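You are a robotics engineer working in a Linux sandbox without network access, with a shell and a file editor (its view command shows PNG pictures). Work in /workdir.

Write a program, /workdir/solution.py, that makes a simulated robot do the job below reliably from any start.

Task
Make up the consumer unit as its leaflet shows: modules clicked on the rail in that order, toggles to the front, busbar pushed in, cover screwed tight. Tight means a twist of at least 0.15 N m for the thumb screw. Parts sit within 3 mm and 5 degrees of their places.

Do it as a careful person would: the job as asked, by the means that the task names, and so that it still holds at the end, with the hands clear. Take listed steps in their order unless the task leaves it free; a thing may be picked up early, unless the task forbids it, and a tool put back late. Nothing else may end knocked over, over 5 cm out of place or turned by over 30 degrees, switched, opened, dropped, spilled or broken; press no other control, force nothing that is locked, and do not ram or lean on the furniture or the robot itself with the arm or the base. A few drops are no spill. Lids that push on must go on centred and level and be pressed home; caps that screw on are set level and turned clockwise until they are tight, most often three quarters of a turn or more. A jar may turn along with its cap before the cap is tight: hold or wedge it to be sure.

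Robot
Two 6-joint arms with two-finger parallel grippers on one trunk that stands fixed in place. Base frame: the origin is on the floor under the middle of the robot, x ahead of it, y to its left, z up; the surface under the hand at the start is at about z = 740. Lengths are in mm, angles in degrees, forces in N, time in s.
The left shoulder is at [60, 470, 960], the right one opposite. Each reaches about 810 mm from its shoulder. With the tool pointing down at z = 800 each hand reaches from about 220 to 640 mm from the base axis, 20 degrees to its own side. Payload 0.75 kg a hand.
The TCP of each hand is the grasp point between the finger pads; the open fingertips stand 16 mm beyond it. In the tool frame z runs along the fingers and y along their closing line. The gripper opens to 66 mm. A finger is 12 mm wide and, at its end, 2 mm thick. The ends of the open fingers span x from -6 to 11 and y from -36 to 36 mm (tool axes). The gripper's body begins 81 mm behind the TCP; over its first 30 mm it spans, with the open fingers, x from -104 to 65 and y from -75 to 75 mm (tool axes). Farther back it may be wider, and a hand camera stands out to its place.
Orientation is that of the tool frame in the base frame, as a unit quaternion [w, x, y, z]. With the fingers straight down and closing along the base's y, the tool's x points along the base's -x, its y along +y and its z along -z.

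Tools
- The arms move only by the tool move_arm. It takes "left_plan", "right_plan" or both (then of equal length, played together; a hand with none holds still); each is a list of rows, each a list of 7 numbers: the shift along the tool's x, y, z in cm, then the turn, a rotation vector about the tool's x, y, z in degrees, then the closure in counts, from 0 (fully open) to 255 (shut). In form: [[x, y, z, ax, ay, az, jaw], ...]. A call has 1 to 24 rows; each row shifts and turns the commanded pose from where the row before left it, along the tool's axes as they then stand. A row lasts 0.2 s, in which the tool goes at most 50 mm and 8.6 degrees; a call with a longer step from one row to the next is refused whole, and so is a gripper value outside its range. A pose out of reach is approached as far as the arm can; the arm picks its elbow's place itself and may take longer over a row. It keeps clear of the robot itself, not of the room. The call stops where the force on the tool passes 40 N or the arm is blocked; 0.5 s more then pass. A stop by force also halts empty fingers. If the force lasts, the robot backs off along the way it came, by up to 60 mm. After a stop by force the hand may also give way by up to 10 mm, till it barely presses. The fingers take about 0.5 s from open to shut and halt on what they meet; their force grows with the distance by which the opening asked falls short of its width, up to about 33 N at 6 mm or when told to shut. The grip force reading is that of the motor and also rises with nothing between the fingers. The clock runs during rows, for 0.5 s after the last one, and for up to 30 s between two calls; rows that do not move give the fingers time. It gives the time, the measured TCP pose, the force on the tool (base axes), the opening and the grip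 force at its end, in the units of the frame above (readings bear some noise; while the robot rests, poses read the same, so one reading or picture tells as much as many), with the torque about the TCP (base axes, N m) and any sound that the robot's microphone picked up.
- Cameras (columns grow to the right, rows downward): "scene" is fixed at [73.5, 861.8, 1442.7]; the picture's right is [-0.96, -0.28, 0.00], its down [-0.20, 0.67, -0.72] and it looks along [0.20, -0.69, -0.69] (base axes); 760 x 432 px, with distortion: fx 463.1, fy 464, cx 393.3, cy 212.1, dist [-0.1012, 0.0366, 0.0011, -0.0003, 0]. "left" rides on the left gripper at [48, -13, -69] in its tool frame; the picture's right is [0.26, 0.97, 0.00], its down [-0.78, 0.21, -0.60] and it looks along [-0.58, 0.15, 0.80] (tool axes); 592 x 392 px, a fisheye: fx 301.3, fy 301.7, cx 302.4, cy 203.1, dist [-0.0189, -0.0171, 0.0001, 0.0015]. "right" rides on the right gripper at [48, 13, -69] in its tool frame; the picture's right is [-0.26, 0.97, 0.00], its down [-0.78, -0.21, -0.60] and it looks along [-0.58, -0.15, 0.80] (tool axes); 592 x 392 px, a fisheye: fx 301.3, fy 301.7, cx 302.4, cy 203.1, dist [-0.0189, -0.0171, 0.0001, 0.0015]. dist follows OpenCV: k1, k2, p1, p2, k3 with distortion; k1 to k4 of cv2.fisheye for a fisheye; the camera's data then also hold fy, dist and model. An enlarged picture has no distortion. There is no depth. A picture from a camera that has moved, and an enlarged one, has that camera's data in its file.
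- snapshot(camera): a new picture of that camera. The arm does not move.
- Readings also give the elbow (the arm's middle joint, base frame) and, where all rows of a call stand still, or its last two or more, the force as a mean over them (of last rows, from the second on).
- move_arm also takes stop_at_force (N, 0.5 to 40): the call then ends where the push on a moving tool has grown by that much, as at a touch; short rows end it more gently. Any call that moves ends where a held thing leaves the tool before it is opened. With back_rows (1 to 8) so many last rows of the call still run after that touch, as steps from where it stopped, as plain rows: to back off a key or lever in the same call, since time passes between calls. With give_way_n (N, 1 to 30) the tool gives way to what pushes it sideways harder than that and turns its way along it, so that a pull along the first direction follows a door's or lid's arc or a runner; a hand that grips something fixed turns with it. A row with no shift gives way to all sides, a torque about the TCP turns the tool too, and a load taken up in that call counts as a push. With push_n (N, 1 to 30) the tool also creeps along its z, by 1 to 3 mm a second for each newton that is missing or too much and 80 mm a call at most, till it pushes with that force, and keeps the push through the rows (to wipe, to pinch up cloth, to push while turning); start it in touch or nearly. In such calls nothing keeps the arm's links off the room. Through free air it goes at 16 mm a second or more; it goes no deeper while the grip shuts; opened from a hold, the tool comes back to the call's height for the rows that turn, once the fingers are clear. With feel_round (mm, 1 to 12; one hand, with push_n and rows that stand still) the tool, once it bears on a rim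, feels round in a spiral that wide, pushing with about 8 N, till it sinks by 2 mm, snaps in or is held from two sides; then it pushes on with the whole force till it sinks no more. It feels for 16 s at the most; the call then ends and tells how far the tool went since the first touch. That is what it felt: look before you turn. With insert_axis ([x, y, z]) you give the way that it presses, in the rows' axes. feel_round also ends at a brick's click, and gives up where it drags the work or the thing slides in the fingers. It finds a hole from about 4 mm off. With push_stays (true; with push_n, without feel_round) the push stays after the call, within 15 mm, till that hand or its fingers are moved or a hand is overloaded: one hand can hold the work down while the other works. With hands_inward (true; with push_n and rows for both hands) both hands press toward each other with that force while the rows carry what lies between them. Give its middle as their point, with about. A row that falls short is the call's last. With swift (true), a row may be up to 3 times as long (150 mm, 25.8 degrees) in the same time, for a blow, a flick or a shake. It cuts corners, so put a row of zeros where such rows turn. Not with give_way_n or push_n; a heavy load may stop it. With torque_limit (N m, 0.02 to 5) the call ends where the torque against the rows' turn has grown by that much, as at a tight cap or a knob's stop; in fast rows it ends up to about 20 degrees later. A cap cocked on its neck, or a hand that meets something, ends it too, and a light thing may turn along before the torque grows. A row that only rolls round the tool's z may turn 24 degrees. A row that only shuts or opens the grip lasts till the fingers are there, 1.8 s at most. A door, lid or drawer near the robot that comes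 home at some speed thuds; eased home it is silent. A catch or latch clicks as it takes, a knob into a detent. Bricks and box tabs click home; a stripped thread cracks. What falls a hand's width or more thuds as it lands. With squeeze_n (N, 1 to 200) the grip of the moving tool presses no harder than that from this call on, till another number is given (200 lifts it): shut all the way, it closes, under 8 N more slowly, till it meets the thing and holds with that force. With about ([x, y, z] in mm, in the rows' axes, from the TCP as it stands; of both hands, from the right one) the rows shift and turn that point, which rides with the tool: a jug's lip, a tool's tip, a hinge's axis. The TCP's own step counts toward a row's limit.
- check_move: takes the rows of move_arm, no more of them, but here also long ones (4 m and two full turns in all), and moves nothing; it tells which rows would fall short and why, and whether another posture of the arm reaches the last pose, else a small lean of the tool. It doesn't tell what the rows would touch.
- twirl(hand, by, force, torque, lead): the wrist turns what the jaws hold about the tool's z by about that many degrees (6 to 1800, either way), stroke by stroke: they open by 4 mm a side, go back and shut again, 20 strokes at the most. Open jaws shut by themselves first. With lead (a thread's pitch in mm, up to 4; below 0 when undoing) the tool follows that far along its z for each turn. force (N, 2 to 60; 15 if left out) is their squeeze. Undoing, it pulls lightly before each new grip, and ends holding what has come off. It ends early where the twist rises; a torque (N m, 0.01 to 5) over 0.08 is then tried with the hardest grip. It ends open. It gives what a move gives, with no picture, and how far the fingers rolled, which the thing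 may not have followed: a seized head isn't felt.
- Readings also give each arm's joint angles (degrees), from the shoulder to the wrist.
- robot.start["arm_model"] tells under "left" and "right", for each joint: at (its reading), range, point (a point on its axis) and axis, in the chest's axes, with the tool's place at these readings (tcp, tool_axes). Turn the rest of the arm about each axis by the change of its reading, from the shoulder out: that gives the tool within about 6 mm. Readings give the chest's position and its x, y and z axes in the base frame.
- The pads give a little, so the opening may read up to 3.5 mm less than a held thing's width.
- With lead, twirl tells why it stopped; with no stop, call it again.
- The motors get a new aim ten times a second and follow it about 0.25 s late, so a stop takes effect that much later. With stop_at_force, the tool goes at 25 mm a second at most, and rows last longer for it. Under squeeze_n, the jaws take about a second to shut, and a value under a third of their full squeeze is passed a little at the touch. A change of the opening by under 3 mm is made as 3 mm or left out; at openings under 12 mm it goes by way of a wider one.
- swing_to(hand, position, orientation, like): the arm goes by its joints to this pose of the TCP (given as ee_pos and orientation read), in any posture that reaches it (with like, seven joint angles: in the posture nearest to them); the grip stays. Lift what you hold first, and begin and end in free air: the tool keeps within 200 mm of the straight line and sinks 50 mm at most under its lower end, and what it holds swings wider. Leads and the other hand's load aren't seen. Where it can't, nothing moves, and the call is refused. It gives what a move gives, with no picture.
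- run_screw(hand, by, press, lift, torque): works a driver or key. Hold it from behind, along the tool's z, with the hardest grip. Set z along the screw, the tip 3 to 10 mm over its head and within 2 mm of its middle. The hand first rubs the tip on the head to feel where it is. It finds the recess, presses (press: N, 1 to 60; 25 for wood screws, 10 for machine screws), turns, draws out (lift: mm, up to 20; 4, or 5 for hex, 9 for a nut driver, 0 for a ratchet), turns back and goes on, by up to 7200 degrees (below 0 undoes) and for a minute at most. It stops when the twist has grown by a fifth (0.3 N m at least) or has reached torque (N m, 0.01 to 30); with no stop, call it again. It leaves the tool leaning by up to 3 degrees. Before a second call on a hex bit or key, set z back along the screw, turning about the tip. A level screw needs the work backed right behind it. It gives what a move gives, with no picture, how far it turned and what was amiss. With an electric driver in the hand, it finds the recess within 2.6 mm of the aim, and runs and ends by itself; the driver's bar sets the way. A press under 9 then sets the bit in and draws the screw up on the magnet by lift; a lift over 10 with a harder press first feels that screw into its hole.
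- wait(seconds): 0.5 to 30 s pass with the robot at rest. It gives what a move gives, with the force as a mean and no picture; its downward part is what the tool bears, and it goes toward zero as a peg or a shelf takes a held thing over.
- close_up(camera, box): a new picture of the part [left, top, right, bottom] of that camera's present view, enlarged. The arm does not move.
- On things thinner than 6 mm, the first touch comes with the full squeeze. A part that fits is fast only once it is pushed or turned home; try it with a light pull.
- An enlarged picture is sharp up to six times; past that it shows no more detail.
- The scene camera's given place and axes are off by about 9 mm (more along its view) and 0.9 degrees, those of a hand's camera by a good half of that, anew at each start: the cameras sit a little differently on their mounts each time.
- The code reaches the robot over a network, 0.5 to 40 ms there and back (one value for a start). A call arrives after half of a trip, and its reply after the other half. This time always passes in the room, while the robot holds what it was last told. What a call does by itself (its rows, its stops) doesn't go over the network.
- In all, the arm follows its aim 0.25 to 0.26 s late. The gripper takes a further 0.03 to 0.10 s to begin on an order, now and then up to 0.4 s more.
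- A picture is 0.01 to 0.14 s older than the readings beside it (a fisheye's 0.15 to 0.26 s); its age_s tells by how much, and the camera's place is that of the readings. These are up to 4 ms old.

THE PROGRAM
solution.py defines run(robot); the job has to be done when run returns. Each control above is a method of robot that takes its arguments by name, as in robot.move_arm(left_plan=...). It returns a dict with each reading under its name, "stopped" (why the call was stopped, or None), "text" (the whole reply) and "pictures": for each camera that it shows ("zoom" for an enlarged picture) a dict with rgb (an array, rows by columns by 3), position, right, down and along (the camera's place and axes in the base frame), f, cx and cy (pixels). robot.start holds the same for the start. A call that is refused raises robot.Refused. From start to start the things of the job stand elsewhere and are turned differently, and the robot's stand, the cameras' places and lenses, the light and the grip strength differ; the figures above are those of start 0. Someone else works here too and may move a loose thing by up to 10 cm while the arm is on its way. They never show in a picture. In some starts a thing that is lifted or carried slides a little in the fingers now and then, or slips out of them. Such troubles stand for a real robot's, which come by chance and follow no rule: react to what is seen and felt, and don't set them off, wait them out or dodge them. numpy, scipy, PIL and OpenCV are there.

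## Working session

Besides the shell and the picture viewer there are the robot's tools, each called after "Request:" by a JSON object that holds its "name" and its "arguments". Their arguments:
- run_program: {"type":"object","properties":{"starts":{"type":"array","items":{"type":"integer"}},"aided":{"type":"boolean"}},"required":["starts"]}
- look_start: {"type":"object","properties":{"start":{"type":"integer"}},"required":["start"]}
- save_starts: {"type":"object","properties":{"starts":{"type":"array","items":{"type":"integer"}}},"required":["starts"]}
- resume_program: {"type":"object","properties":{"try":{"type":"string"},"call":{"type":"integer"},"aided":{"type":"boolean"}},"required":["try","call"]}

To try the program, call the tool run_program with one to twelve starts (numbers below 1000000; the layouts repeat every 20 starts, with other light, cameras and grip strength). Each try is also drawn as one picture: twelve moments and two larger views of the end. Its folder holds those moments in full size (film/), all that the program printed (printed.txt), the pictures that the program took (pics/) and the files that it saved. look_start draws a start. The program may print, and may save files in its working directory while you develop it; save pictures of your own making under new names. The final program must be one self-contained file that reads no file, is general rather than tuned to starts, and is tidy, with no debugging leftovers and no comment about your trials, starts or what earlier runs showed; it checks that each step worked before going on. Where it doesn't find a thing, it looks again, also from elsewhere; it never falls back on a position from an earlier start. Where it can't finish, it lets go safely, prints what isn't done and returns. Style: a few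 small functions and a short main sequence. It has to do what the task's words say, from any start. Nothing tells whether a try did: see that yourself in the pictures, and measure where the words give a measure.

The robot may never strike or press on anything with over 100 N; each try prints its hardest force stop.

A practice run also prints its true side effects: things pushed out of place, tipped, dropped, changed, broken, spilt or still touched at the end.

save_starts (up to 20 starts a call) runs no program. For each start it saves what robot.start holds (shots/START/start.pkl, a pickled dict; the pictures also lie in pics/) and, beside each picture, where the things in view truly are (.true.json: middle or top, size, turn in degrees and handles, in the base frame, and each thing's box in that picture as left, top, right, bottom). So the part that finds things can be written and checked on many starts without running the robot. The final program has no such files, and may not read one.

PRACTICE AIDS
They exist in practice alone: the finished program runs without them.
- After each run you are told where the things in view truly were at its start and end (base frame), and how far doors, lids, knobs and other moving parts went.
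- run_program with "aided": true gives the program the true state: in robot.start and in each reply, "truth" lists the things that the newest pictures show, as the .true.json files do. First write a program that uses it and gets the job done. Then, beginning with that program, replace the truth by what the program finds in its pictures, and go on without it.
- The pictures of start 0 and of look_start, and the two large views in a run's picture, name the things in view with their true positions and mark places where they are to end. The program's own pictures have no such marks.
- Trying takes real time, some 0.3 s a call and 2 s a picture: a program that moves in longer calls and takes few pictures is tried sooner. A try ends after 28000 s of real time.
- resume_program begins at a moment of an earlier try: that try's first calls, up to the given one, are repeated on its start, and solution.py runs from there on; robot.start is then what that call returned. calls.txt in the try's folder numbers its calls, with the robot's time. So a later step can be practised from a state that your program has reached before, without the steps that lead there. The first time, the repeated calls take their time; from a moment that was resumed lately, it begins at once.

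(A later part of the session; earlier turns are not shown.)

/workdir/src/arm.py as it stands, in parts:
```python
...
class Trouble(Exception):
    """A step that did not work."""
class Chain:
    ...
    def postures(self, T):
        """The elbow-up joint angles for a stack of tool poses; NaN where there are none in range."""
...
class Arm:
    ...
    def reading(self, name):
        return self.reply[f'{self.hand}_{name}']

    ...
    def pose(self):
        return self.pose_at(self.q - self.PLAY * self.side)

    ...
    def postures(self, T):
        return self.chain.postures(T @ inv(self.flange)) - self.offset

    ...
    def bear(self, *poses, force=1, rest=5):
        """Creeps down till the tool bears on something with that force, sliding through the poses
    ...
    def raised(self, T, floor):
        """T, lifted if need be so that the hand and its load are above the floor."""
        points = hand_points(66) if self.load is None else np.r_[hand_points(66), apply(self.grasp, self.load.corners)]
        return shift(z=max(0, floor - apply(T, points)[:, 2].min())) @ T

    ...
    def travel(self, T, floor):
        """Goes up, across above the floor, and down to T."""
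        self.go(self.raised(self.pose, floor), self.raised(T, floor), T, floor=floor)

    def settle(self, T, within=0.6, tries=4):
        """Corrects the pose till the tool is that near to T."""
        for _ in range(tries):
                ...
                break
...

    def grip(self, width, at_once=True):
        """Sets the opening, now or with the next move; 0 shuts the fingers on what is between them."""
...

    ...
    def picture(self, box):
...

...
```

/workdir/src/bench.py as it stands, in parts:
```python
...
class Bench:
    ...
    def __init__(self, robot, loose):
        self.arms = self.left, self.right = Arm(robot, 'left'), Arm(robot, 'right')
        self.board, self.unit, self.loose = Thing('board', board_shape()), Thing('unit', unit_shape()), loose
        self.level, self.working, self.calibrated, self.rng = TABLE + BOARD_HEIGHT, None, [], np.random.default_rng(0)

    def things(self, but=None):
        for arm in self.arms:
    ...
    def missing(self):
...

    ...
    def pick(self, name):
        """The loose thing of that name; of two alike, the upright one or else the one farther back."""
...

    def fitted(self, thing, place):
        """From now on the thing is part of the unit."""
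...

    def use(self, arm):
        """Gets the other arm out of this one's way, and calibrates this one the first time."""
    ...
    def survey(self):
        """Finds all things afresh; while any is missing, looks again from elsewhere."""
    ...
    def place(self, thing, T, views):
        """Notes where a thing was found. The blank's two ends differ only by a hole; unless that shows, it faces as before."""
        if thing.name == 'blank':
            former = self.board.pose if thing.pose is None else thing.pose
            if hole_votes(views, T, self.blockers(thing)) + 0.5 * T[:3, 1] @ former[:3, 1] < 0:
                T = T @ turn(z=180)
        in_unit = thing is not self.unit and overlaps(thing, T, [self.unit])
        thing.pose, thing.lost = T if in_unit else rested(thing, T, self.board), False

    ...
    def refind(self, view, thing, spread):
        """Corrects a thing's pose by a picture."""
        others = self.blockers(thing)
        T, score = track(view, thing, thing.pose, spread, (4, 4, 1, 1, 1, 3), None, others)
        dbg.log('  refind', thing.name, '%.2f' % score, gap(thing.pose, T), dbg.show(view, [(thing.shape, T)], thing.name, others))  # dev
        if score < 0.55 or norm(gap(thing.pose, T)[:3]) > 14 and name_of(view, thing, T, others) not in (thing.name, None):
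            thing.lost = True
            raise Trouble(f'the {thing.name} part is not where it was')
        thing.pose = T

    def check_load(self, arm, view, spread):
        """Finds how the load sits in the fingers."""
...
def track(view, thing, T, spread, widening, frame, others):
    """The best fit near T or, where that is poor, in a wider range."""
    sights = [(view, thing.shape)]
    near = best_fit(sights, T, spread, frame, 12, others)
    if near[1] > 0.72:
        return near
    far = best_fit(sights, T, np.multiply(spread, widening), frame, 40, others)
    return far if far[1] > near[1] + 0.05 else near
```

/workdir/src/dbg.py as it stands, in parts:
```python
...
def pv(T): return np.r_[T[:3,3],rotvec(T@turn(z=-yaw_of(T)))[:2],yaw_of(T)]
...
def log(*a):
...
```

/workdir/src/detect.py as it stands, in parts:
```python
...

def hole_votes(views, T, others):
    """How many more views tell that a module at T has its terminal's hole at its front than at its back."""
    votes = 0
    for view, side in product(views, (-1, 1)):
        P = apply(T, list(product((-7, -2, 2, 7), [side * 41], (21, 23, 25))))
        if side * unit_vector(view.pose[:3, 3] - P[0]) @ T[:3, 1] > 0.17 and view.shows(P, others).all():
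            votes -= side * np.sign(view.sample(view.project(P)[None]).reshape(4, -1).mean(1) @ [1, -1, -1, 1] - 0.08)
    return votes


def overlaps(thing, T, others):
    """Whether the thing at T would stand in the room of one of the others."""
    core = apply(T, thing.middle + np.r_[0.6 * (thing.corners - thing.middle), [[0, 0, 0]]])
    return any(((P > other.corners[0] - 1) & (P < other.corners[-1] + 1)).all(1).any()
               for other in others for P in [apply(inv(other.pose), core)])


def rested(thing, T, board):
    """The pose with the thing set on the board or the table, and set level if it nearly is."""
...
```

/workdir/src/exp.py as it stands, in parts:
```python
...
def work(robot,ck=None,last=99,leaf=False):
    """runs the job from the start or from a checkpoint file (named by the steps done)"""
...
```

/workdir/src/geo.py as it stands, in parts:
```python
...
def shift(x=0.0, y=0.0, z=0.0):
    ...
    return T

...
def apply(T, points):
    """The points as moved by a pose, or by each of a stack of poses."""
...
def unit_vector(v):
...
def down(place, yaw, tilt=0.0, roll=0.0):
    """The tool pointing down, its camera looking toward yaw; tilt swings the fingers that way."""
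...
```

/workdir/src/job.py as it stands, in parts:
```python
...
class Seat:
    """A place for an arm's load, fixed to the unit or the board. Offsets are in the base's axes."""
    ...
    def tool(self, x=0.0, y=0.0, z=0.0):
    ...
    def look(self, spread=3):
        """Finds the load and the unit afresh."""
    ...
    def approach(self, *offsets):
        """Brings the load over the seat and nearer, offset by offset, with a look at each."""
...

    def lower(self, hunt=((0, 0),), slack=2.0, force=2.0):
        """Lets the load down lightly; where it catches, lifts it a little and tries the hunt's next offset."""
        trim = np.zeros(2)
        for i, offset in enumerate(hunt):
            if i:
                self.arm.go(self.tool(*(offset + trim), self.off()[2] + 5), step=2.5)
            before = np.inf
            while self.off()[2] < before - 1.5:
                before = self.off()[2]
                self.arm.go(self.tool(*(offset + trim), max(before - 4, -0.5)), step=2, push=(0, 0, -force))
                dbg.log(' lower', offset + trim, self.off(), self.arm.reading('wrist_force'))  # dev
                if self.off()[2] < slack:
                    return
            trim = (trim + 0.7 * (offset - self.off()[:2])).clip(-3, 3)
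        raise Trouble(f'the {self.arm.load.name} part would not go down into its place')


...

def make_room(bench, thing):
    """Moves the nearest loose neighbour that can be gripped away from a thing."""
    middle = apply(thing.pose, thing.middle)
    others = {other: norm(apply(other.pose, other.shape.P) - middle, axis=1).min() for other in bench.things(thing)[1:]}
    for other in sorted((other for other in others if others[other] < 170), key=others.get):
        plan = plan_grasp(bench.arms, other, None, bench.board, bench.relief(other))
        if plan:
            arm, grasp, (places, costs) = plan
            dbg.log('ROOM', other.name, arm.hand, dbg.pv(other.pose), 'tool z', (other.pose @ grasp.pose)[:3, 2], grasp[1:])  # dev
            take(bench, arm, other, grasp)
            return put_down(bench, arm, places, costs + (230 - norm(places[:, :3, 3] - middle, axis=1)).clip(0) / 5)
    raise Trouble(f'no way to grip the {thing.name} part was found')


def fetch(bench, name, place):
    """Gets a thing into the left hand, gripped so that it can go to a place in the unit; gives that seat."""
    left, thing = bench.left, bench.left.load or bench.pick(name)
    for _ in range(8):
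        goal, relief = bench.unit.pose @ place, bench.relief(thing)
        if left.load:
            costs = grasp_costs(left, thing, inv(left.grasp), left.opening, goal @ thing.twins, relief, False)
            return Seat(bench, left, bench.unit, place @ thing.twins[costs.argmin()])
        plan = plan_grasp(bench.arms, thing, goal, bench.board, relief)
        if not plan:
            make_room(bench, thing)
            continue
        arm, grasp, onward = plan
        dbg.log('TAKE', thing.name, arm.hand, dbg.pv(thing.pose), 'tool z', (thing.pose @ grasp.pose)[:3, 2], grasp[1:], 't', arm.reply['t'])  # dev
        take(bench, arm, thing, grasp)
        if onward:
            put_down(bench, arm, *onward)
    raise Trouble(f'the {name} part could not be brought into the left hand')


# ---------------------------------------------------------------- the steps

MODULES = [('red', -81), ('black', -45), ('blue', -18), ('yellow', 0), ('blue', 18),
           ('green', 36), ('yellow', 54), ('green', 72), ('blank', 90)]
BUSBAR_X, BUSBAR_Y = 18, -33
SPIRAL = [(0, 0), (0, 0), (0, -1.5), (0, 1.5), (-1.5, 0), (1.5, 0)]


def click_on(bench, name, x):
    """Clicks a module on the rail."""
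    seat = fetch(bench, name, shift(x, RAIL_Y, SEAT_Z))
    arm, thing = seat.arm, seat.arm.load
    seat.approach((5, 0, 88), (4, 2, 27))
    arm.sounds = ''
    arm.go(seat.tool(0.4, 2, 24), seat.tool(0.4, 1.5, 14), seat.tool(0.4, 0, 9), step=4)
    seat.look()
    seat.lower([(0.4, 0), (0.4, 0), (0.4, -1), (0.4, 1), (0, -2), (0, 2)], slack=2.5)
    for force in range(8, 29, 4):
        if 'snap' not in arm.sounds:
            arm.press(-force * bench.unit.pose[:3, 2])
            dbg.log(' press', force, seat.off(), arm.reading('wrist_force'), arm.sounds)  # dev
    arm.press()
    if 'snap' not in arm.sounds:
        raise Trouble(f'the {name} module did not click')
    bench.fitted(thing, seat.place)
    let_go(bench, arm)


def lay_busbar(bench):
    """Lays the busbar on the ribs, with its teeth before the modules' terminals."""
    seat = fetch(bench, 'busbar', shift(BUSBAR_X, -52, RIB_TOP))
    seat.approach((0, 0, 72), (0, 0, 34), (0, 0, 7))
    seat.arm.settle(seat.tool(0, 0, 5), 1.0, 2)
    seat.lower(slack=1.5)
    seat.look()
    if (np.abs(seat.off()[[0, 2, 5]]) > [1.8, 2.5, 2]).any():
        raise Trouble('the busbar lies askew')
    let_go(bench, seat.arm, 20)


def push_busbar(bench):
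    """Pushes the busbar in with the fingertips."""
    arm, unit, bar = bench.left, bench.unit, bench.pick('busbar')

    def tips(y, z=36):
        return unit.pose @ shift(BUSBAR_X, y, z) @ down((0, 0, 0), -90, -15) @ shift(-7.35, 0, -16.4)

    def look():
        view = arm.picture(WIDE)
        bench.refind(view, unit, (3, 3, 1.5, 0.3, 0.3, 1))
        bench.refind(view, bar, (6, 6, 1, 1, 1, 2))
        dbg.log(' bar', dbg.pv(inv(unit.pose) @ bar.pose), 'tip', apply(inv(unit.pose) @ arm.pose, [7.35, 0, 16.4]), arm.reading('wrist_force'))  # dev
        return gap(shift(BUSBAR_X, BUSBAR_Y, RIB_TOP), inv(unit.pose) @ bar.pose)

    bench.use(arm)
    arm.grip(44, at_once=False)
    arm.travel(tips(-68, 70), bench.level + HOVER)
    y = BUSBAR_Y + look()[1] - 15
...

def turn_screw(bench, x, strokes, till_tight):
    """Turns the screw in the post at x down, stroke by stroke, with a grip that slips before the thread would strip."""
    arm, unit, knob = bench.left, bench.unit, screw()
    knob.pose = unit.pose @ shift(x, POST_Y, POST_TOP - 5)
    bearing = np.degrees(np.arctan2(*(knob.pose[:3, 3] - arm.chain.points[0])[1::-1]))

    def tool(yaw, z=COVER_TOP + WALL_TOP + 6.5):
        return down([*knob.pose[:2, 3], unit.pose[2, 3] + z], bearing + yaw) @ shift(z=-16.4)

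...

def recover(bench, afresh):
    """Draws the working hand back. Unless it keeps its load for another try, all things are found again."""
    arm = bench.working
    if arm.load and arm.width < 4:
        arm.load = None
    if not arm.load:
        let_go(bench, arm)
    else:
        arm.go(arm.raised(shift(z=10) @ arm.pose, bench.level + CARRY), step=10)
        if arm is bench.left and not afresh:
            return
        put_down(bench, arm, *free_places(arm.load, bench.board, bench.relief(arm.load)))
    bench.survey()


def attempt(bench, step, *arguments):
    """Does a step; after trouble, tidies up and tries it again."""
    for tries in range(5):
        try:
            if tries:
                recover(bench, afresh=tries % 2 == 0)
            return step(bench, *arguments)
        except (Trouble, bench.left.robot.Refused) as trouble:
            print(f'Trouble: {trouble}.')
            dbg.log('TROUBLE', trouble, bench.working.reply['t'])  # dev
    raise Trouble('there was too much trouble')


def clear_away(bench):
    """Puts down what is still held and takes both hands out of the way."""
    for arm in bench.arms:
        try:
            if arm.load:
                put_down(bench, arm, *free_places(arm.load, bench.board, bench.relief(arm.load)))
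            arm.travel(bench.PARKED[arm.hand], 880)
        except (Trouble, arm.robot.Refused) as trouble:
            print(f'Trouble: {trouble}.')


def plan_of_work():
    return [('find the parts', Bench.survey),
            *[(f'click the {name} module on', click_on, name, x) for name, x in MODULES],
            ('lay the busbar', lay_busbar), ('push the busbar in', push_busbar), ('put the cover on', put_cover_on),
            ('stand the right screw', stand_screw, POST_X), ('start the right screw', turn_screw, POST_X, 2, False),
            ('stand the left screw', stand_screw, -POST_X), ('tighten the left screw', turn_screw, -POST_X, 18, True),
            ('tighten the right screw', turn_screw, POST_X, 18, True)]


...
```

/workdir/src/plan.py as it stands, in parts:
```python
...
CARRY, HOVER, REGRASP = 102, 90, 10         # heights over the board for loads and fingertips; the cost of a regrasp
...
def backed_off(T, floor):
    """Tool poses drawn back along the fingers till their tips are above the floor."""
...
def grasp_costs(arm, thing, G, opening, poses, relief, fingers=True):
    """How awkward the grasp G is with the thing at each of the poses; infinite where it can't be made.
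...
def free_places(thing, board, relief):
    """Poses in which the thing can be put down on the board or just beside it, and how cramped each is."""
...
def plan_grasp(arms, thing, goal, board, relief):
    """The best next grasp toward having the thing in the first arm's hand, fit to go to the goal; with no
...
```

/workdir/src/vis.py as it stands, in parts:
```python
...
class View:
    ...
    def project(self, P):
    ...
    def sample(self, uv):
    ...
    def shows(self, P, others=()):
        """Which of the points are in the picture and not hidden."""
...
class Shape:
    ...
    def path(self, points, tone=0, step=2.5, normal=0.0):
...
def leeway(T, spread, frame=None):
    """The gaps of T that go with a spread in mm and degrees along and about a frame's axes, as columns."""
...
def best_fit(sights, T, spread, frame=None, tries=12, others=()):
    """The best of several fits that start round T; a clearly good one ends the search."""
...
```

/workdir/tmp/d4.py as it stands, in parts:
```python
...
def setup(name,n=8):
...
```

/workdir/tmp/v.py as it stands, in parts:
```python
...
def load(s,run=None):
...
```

View /workdir/tmp/a.png

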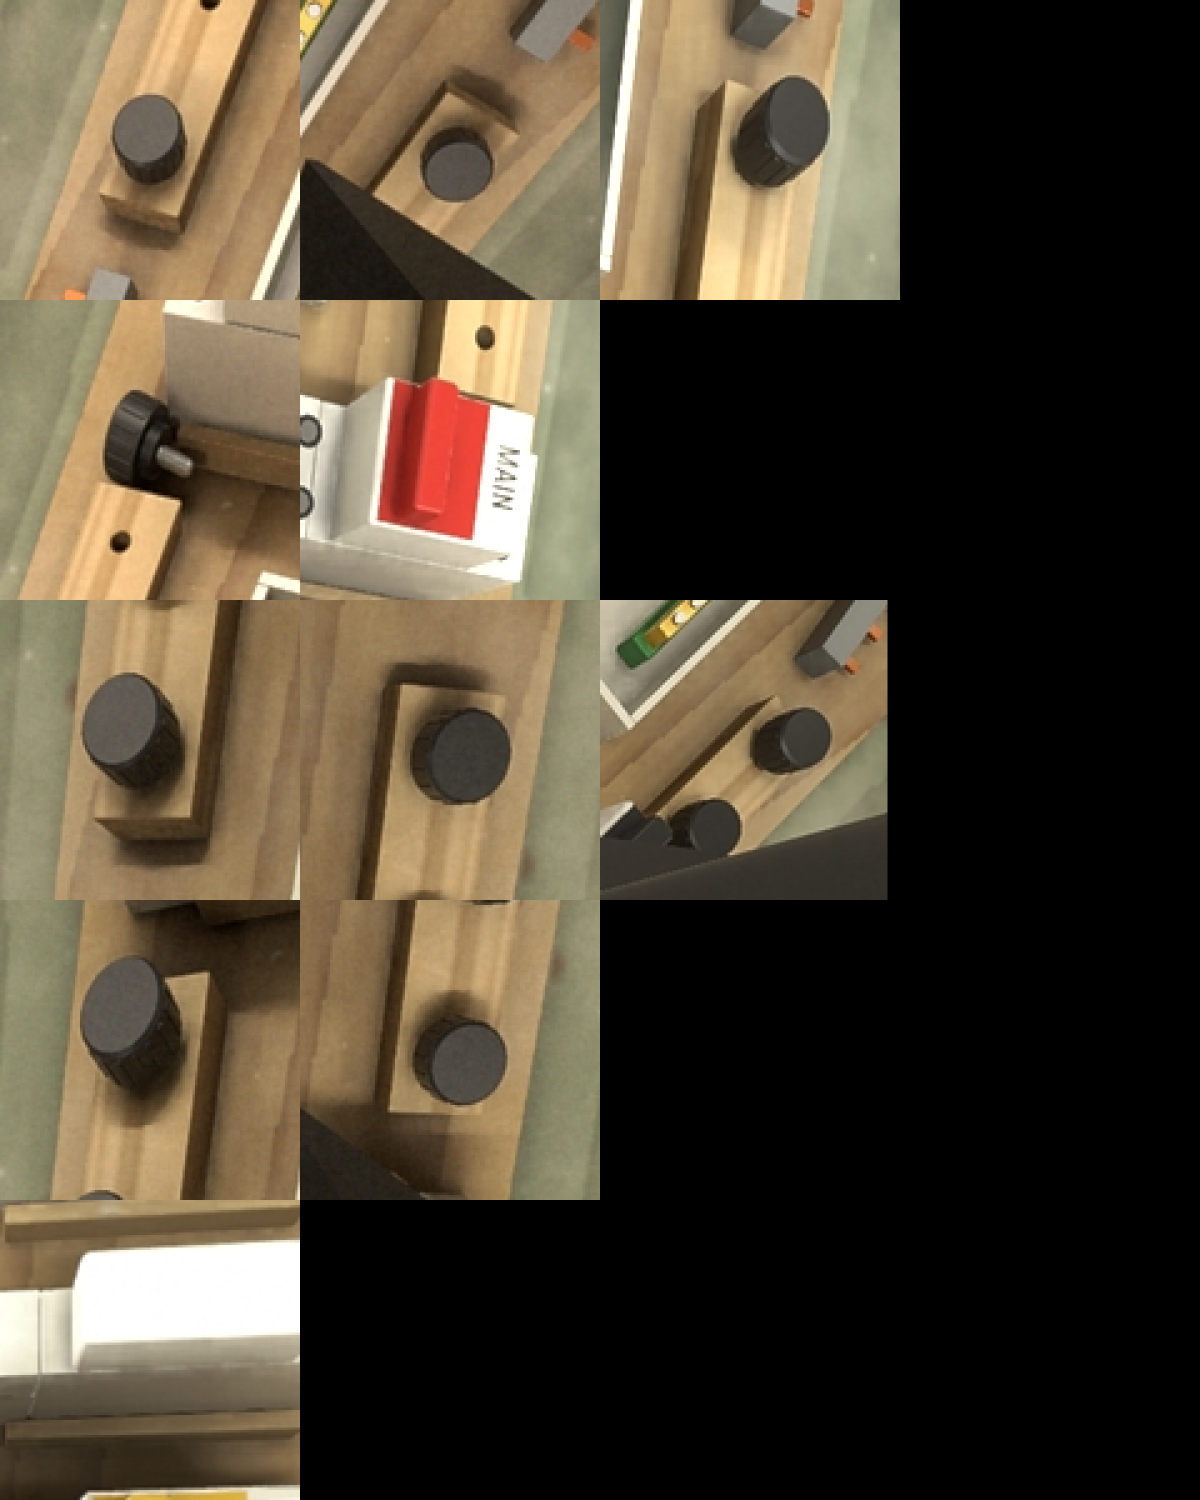

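```bash
cd /workdir; python3 - <<'EOF'
p='src/detect.py'; s=open(p).read()
old=s[s.index("def hole_votes("):s.index("def overlaps(")]
new='''def hole_votes(views, blank, near, others):
    """How many more views tell that the blank has its terminal's hole at its front than at its back."""
    votes = 0
    for view in views:
        T, score = fit([(view, blank.shape)], near, leeway(near, (3, 3, 1, 0.5, 0.5, 1)), (8, 5, 3), others)
        slant = unit_vector(apply(inv(T), view.pose[:3, 3]))[1]
        P = apply(T, list(product((-7, -2, 2, 7), [np.sign(slant) * 41], (21, 23, 25))))
        if score > 0.8 and abs(slant) > 0.27 and view.shows(P, others).all():
            contrast = view.sample(view.project(P)[None]).reshape(4, -1).mean(1) @ [0.5, -0.5, -0.5, 0.5]
            votes += np.sign(slant) * (int(contrast < 0.01) - int(contrast > 0.07))
    return votes


'''
s=s.replace(old,new)
open(p,'w').write(s)
p='src/bench.py'; s=open(p).read()
s=s.replace("hole_votes(views, T, self","hole_votes(views, thing, T, self")
s=s.replace('''    near = best_fit(sights, T, spread, frame, 12, others)
''','''    near = best_fit(sights, T, spread, frame, 12, others)
''')
open(p,'w').write(s)

p='src/job.py'; s=open(p).read()
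old=s[s.index("    def lower(self"):s.index("def make_room(")]
new='''    def slide(self, *offsets):
        """Slides the load through the offsets while it bears lightly, so that it sinks where it can."""
        z = self.off()[2]
        self.arm.bear(*[self.tool(x, y, z) for x, y in offsets], force=2, rest=3)
        dbg.log(' slid', self.off(), self.arm.reading('wrist_force'))  # dev

    def touch_down(self, x, y, z):
        """Settles the load at an offset and lets it down from there till it bears."""
        self.arm.settle(self.tool(x, y, z), 1.0, 5)
        dbg.log(' settled', self.off(), self.arm.reply['t'])  # dev
        self.arm.bear()
        dbg.log(' touch', self.off(), self.arm.reading('wrist_force'), self.arm.reply['t'])  # dev

    def press(self, force):
        self.arm.press(-force * self.base.pose[:3, 2])
        dbg.log(' press', force, self.off(), self.arm.reading('wrist_force'), self.arm.sounds)  # dev

    def holds(self):
        """Tries the load with a light pull."""
        self.arm.press()
        rise = self.arm.bear(force=-4, rest=6)
        dbg.log(' pull', rise, self.off(), self.arm.reading('wrist_force'))  # dev
        return rise < 7


def take(bench, arm, thing, grasp):
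    """Looks at the thing afresh, grips it, lifts it and sees how it sits in the fingers."""
    bench.use(arm)
    arm.opening = grasp.opening
    arm.grip(grasp.opening, at_once=False)
    hover = backed_off(thing.pose @ grasp.pose, bench.level + HOVER)
    aside = hover @ shift(np.clip(apply(inv(grasp.pose), thing.corners)[:, 0].max() - 35, 0, 45))
    arm.travel(hover if np.isnan(arm.postures(aside)).any() else aside, bench.level + HOVER + 10)
    tilt = 0.4 if np.abs(thing.pose[2, :3]).max() > 0.998 else 3
    bench.refind(arm.look(apply(thing.pose, thing.corners), 25), thing, (6, 6, 1 + tilt, tilt, tilt, 3 if thing.name != 'screw' else 6))
    T = thing.pose @ grasp.pose
    arm.go(backed_off(T, bench.level + HOVER), T @ shift(z=-22), step=20)
    arm.go(T @ shift(z=-5), step=8)
    arm.settle(T, 1.3, 4)
    dbg.log('  settled', gap(T, arm.pose))  # dev
    arm.grip(0)
    if not -3.5 < arm.width - grasp.span < 2.5:
        raise Trouble(f'the fingers missed the {thing.name} part')
    arm.load, arm.grasp = thing, inv(arm.pose) @ thing.pose
    arm.go(arm.raised(T, bench.level + CARRY), step=20)
    bench.check_load(arm, arm.look(apply(arm.pose @ arm.grasp, thing.corners)), (3, 0.7, 3, 4 if thing.name == 'cover' else 1, 3, 1))
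    dbg.log('  grip vs plan', gap(grasp.pose, inv(arm.grasp)))  # dev


def let_go(bench, arm, opening=None):
    """Lets up, opens the fingers and draws them back."""
    arm.press()
    if arm.load:
        arm.load.pose, arm.load = arm.pose @ arm.grasp, None
    arm.grip(opening or arm.opening)
    arm.go(backed_off(arm.pose, bench.level + HOVER), step=20)


def put_down(bench, arm, places, costs):
    """Sets the load down at the best of the places that its present grasp allows."""
    thing = arm.load
    costs = costs + grasp_costs(arm, thing, inv(arm.grasp), arm.opening, shift(z=3) @ places, bench.relief(thing))
    if np.isinf(costs.min(initial=np.inf)):
        raise Trouble(f'there is no room to put the {thing.name} part down')
    seat = Seat(bench, arm, bench.board, inv(bench.board.pose) @ places[np.argmin(costs)])
    dbg.log(' put down', dbg.pv(seat.place), costs.min())  # dev
    arm.travel(seat.tool(z=16), bench.level + CARRY)
    arm.go(seat.tool(z=9), step=4)
    dbg.log(' above', seat.off(), arm.reply['t'])  # dev
    arm.bear(rest=6)
    dbg.log(' touch', seat.off(), arm.reading('wrist_force'), arm.reply['t'])  # dev
    let_go(bench, arm)
    thing.pose = rested(thing, thing.pose, bench.board)


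'''
s=s.replace(old,new)
old=s[s.index("def fetch("):s.index("# ---------------------------------------------------------------- the steps")]
new='''def fetch(bench, name, place):
    """Gets a thing into the left hand, gripped so that it can go to a place in the unit; gives that seat."""
    left, thing = bench.left, bench.left.load or bench.pick(name)
    for _ in range(8):
        goal, relief = bench.unit.pose @ place, bench.relief(thing)
        if left.load:
            costs = grasp_costs(left, thing, inv(left.grasp), left.opening, goal @ thing.twins, relief, False)
            return Seat(bench, left, bench.unit, place @ thing.twins[costs.argmin()])
        plan, bench.last_grasp = plan_grasp(bench.arms, thing, goal, bench.board, relief), False
        if not plan:
            make_room(bench, thing)
            continue
        arm, grasp, onward = plan
        dbg.log('TAKE', thing.name, arm.hand, dbg.pv(thing.pose), 'tool z', (thing.pose @ grasp.pose)[:3, 2], grasp[1:], 't', bench.working.reply['t'])  # dev
        take(bench, arm, thing, grasp)
        if onward:
            put_down(bench, arm, *onward)
        bench.last_grasp = not onward
    raise Trouble(f'the {name} part could not be brought into the left hand')


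'''
s=s.replace(old,new)
old=s[s.index("SPIRAL = "):s.index("def push_busbar(")]
new='''

def click_on(bench, name, x):
    """Clicks a module on the rail. It comes down a little to the right and to the back, clear of its
    neighbour and the ribs, and slides forward till its feet drop over the rail."""
    seat = fetch(bench, name, shift(x, RAIL_Y, SEAT_Z))
    arm, thing, right = seat.arm, seat.arm.load, 0.8 if x < MODULES[-1][1] else -0.2
    seat.approach((5, 0, 88), (4, 2, 28))
    arm.sounds = ''
    for _ in range(4):
        arm.go(seat.tool(right, 2, 25), step=4)
        arm.go(seat.tool(right, 2, 12), step=4)
        seat.look()
        arm.bear()
        dbg.log(' touch', seat.off(), arm.reading('wrist_force'), arm.reply['t'])  # dev
        if seat.off()[2] > 2:
            seat.slide((right, 2), (right, -2.5), (right, 1.5), (right, 0))
        for force in range(8, 29, 4):
            if 'snap' not in arm.sounds and seat.off()[2] < 9:
                seat.press(force)
        if 'snap' in arm.sounds or seat.off()[2] < 5 and seat.holds():
            bench.fitted(thing, seat.place)
            return let_go(bench, arm)
        arm.press()
        arm.go(seat.tool(*seat.off()[:2], 28), step=6)
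        seat.look()
    raise Trouble(f'the {name} module did not click')


def lay_busbar(bench):
    """Lays the busbar on the ribs, with its teeth before the modules' terminals."""
    seat = fetch(bench, 'busbar', shift(BUSBAR_X, -52, RIB_TOP))
    seat.approach((0, 0, 72), (0, 0, 34), (0, 0, 13))
    for _ in range(5):
        seat.touch_down(0, 0, 7)
        seat.look()
        if (np.abs(seat.off()) < [1.3, 4, 5, 5, 3, 2]).all():
            return let_go(bench, seat.arm, 21)
        seat.arm.go(seat.tool(z=14), step=6)
    raise Trouble('the busbar would not lie straight')


'''
s=s.replace(old,new)
s=s.replace('''def push_busbar(bench):
    """Pushes the busbar in with the fingertips."""
    arm, unit, bar = bench.left, bench.unit, bench.pick('busbar')
''','''def push_busbar(bench):
    """Pushes the busbar in with the fingertips, after laying it on the ribs unless it lies there."""
    arm, unit, bar = bench.left, bench.unit, bench.pick('busbar')

    def off():
        return gap(shift(BUSBAR_X, BUSBAR_Y, RIB_TOP), inv(unit.pose) @ bar.pose)

    def on_ribs():
        return (np.abs(off() + [0, 12, 0, 0, 0, 0]) < [2.3, 16, 5, 10, 5, 4]).all()
''')
old=s[s.index("        return gap(shift(BUSBAR_X, BUSBAR_Y, RIB_TOP), inv(unit.pose) @ bar.pose)\n\n    bench.use(arm)"):s.index("def turn_screw(")]
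new='''
    if arm.load or not on_ribs():
        lay_busbar(bench)
    bench.use(arm)
    arm.grip(44, at_once=False)
    arm.travel(tips(-68, 70), bench.level + HOVER)
    look()
    if not on_ribs():
        raise Trouble('the busbar lies askew')
    y = BUSBAR_Y + off()[1] - 15
    arm.go(tips(y, 42), step=8)
    arm.settle(tips(y + 3), 1.5, 4)
    for y in np.linspace(y + 9, BUSBAR_Y - 7, 3):
        look()
        arm.go(tips(y), step=3)
        bar.pose = unit.pose @ shift(BUSBAR_X, min(BUSBAR_Y, y + 7.5), RIB_TOP)
    for force in 8, 14, 20:
        arm.press(force * unit.pose[:3, 1])
        look()
        if off()[1] > -1.2:
            break
    home = (np.abs(off()) < [2.7, 2, 3.5, 6, 4, 3]).all()
    arm.press()
    arm.go(tips(-52, 38), tips(-57, 90), step=10)
    if not home:
        raise Trouble('the busbar did not go in')
    bench.fitted(bar, shift(BUSBAR_X, BUSBAR_Y, RIB_TOP))


def put_cover_on(bench):
    """Lowers the cover, held by one handle, over the modules' noses onto the unit's walls."""
    seat = fetch(bench, 'cover', shift(z=WALL_TOP))
    arm, thing = seat.arm, seat.arm.load
    seat.approach((0, 0, 85), (0, 0, 50), (0, 0, 32))
    for _ in range(8):
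        seat.touch_down(0, 0, 23)
        seat.look()
        for step in range(3):
            if seat.off()[2] > 4 or norm(seat.off()[:2]) > 1.6:
                seat.slide(*[(0, 2.5), (0, -2.5), (2.5, 0), (-2.5, 0)] * (step == 1 and seat.off()[2] > 12), (0, 0))
                seat.look()
        if seat.off()[2] < 4.5:
            break
        arm.go(seat.tool(*seat.off()[:2], 32), step=6)
        seat.look()
    else:
        raise Trouble('the cover would not go down')
    let_go(bench, arm, 18)
    view = arm.picture([0, 0, 592, 392])
    bench.refind(view, thing, (3, 3, 3, 1, 1, 1))
    bench.refind(view, bench.unit, (2, 2, 1.5, 0.3, 0.3, 0.7))
    off = gap(seat.place, inv(bench.unit.pose) @ thing.pose)
    dbg.log(' cover', off)  # dev
    if (np.abs(off) > [4, 4, 5, 3, 3, 2]).any():
        raise Trouble('the cover does not sit right')
    bench.fitted(thing, shift(*off[:2]) @ seat.place)


def stand_screw(bench, x):
    """Stands a screw in the post at x, so that its thread catches."""
    seat = fetch(bench, 'screw', shift(x, POST_Y, POST_TOP - 3))
    arm, thing = seat.arm, seat.arm.load
    seat.approach((0, 0, 43), (0, 0, 21))
    for aim in np.array([(0, 0), (0, 0), (1, 1), (-1, -1), (1, -1), (-1, 1)]) * 1.2:
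        arm.go(seat.tool(*aim, 15), step=4)
        seat.look()
        seat.touch_down(*aim, 12)
        if seat.off()[2] > 4.5:
            seat.slide(*aim + np.array([(0, 0), (2, 0), (0, 2), (-2, 0), (0, -2), (0, 0)]))
        seat.press(8)
        if seat.holds():
            bench.loose.remove(thing)
            return let_go(bench, arm, 32)
        arm.go(seat.tool(z=21), step=6)
    raise Trouble('the screw did not catch in its post')


'''
s=s.replace(old,new)
old=s[s.index("def recover("):s.index("def clear_away(")]
new='''def recover(bench, afresh):
    """Draws the working hand back. A load is put down unless it can be kept for another try, and all
    things are found again where any is missing or a fresh start is called for."""
    arm = bench.working or bench.left
    if arm.load and arm.width < 4:
        arm.load.lost, arm.load = True, None
    if not arm.load:
        let_go(bench, arm)
    else:
        arm.go(arm.raised(shift(z=10) @ arm.pose, bench.level + CARRY), step=10)
        if bench.last_grasp and not afresh and not bench.unit.lost:
            return
        put_down(bench, arm, *free_places(arm.load, bench.board, bench.relief(arm.load)))
    if afresh or bench.missing():
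        bench.survey()


def attempt(bench, step, *arguments):
    """Does a step; after trouble, tidies up and tries it again."""
    for tries in range(7):
        try:
            if tries:
                recover(bench, afresh=tries % 2 == 0)
            return step(bench, *arguments)
        except (Trouble, bench.left.robot.Refused) as trouble:
            print(f'Trouble: {trouble}.')
            dbg.log('TROUBLE', trouble, bench.working.reply['t'])  # dev
    raise Trouble('there was too much trouble')


'''
s=s.replace(old,new)
s=s.replace("""            ('lay the busbar', lay_busbar), ('push the busbar in', push_busbar), ('put""","""            ('push the busbar in', push_busbar), ('put""")
s=s.replace("def push_busbar(bench)","def push_busbar(bench)")
open(p,'w').write(s)

p='src/bench.py'; s=open(p).read()
s=s.replace("""        self.level, self.working, self.calibrated, self.rng = TABLE + BOARD_HEIGHT, None, [], np.random.default_rng(0)
""","""        self.level, self.working, self.calibrated, self.rng = TABLE + BOARD_HEIGHT, None, [], np.random.default_rng(0)
        self.last_grasp = False         # whether the left hand's load is gripped fit to go to its place
""")
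s=s.replace("""        thing.pose = T

    def check_load""","""        thing.pose, thing.lost = T, False

    def check_load""")
open(p,'w').write(s)
EOF
sed -n '/^def track/,$p' src/bench.py; sed -n '/def pick/,/def fitted/p' src/bench.py
```

```text
def track(view, thing, T, spread, widening, frame, others):
    """The best fit near T or, where that is poor, in a wider range."""
    sights = [(view, thing.shape)]
    near = best_fit(sights, T, spread, frame, 12, others)
    if near[1] > 0.72:
        return near
    far = best_fit(sights, T, np.multiply(spread, widening), frame, 40, others)
    return far if far[1] > near[1] + 0.05 else near
    def pick(self, name):
        """The loose thing of that name; of two alike, the upright one or else the one farther back."""
        alike = [t for t in self.things() if t.name == name]
        if not alike:
            raise Trouble(f'no {name} part was found')
        return max(alike, key=lambda t: (t.pose[2, 2] > 0.9, t.pose[:3, 3] @ self.board.pose[:3, 1]))

    def fitted(self, thing, place):
```

```bash
cd /workdir; python3 - <<'EOF'
p='src/job.py'; s=open(p).read()
old=s[s.index("def click_on("):s.index("def lay_busbar(")]
new='''def click_on(bench, name, x):
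    """Clicks a module on the rail. It comes down a little to the right and to the back, clear of its
    neighbour and the ribs, and slides forward till its feet drop over the rail."""
    seat = fetch(bench, name, shift(x, RAIL_Y, SEAT_Z))
    arm, right = seat.arm, 0.8 if x < MODULES[-1][1] else -0.2
    seat.approach((5, 0, 88), (4, 2, 28))
    arm.sounds = ''
    try:
        for _ in range(4):
            arm.go(seat.tool(right, 2, 25), step=4)
            arm.go(seat.tool(right, 2, 12), step=4)
            seat.look()
            arm.bear()
            dbg.log(' touch', seat.off(), arm.reading('wrist_force'), arm.reply['t'])  # dev
            if seat.off()[2] > 2:
                seat.slide((right, 2), (right, -2.5), (right, 1.5), (right, 0))
            for force in range(8, 29, 4):
                if 'snap' not in arm.sounds and seat.off()[2] < 9:
                    seat.press(force)
            if 'snap' in arm.sounds:
                break
            arm.press()
            arm.go(seat.tool(*seat.off()[:2], 28), step=6)
            seat.look()
    except Trouble as trouble:
        print(f'Trouble: {trouble}.')
    if 'snap' not in arm.sounds:
        raise Trouble(f'the {name} module did not click')
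    bench.fitted(arm.load, seat.place)
    let_go(bench, arm)


'''
s=s.replace(old,new)
s=s.replace("""    for arm in bench.arms:
        try:
            if arm.load:
                put_down(bench, arm, *free_places(arm.load, bench.board, bench.relief(arm.load)))
            arm.travel(bench.PARKED[arm.hand], 880)
""","""    for arm, pose in (bench.right, bench.PARKED['right']), (bench.left, down((330, 60, 1060), 0)):
        try:
            if arm.load:
                put_down(bench, arm, *free_places(arm.load, bench.board, bench.relief(arm.load)))
            arm.travel(pose, 880)
""")
open(p,'w').write(s)
EOF
cat > solution.py <<'EOF'
import sys; sys.path.insert(0,'/workdir/src')
from exp import *
def run(robot): work(robot,leaf=True)
EOF
cd tmp; cat > p2.py <<'EOF'
from d4 import *
import job
def take(b,a,th,g): b.working=a; a.load=th; a.grasp=inv(g.pose); a.opening=g.opening; b.hold=th.pose; OUT.append('%s:%s%s c%.0f'%(th.name,a.hand[0],(th.pose@g.pose)[:3,2].round(1),g.cost))
def put_down(b,a,places,costs):
    th=a.load; a.load=None; c=costs+grasp_costs(a,th,inv(a.grasp),a.opening,shift(z=3)@places,b.relief(th)); th.pose=places[c.argmin()]; OUT.append('->%s up%d c%.0f'%((inv(b.board.pose)@th.pose)[:3,3].round(),round(th.pose[2,2]),c.min()))
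job.take=take; job.put_down=put_down
for nm in sys.argv[1:]:
    b,tr,C=setup(nm,24); b.working=b.left
    print('start',nm,[t.name for t in b.missing()])
    for name,place in [*[(n,shift(x,15,14)) for n,x in MODULES],('busbar',shift(18,-52,30)),('cover',shift(z=WALL_TOP)),('screw',shift(85,-72,57)),('screw',shift(-85,-72,57))]:
        t=time.time(); OUT=[]
        try:
            fetch(b,name,place); th=b.left.load; b.left.load=None
            if name=='screw': b.loose.remove(th)
            else: b.fitted(th,place)
        except Trouble as e: OUT.append(str(e))
        if len(OUT)>3 or not OUT[0].endswith((' c0',' c1')): print('  ',*OUT,'%.1fs'%(time.time()-t))
EOF
(cd a; python3 ../p2.py 029:9 028:14 > out.txt 2>&1 &) ; cd b; python3 ../p2.py 028:13 029:0 028:6; cat ../a/out.txt
```

```text
start 028:13 []
   red:r[-0.1 -0.2 -1. ] c2 ->[536. -53.   9.] up0 c29 red:l[-0.  -0.7 -0.7] c2 ->[-300. -123.    0.] up1 c11 red:l[-0. -0. -1.] c0 2.4s
start 029:0 []
   screw:l[ 0.2 -0.1 -1. ] c9 ->[-285.  -73.   12.] up0 c14 screw:l[-0.  -0.7 -0.7] c3 3.0s
start 028:6 ['yellow']
   blue:r[ 0. -0. -1.] c0 ->[ 200. -123.    0.] up1 c10 red:r[ 0. -0. -1.] c5 ->[ 518. -124.    9.] up0 c45 red:r[-0.5 -0.3 -0.8] c2 ->[180.   7.   0.] up1 c27 red:l[ 0.4  0.  -0.9] c1 ->[-160.  127.    0.] up1 c10 red:l[-0.  0. -1.] c0 4.8s
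   no yellow part was found 0.0s
```

```bash
cd /workdir; cat solution.py; wc -l src/*.py; cat tmp/a/out.txt | tail -40
```

```text
import sys; sys.path.insert(0,'/workdir/src')
from exp import *
def run(robot): work(robot,leaf=True)
  257 src/arm.py
  179 src/bench.py
   63 src/calib.py
   71 src/dbg.py
  180 src/detect.py
   26 src/exp.py
   76 src/geo.py
  399 src/job.py
  183 src/parts.py
  104 src/plan.py
  175 src/vis.py
 1713 total
start 029:9 []
   blue:r[ 0.   0.4 -0.9] c1 ->[ 200. -133.    0.] up1 c10 blank:r[-0. -0. -1.] c0 ->[ 320. -123.    0.] up1 c10 red:r[ 0.5 -0.  -0.8] c2 ->[240.   7.   0.] up1 c13 red:l[ 0. -0. -1.] c0 4.5s
   busbar:l[ 0.1 -0.  -1. ] c3 0.2s
start 028:14 ['green', 'green']
   no green part was found 0.0s
   no green part was found 0.0s
   screw:r[ 0. -0. -1.] c9 ->[ 395. -133.   12.] up0 c16 screw:l[ 0.  -0.7 -0.7] c3 2.9s
```

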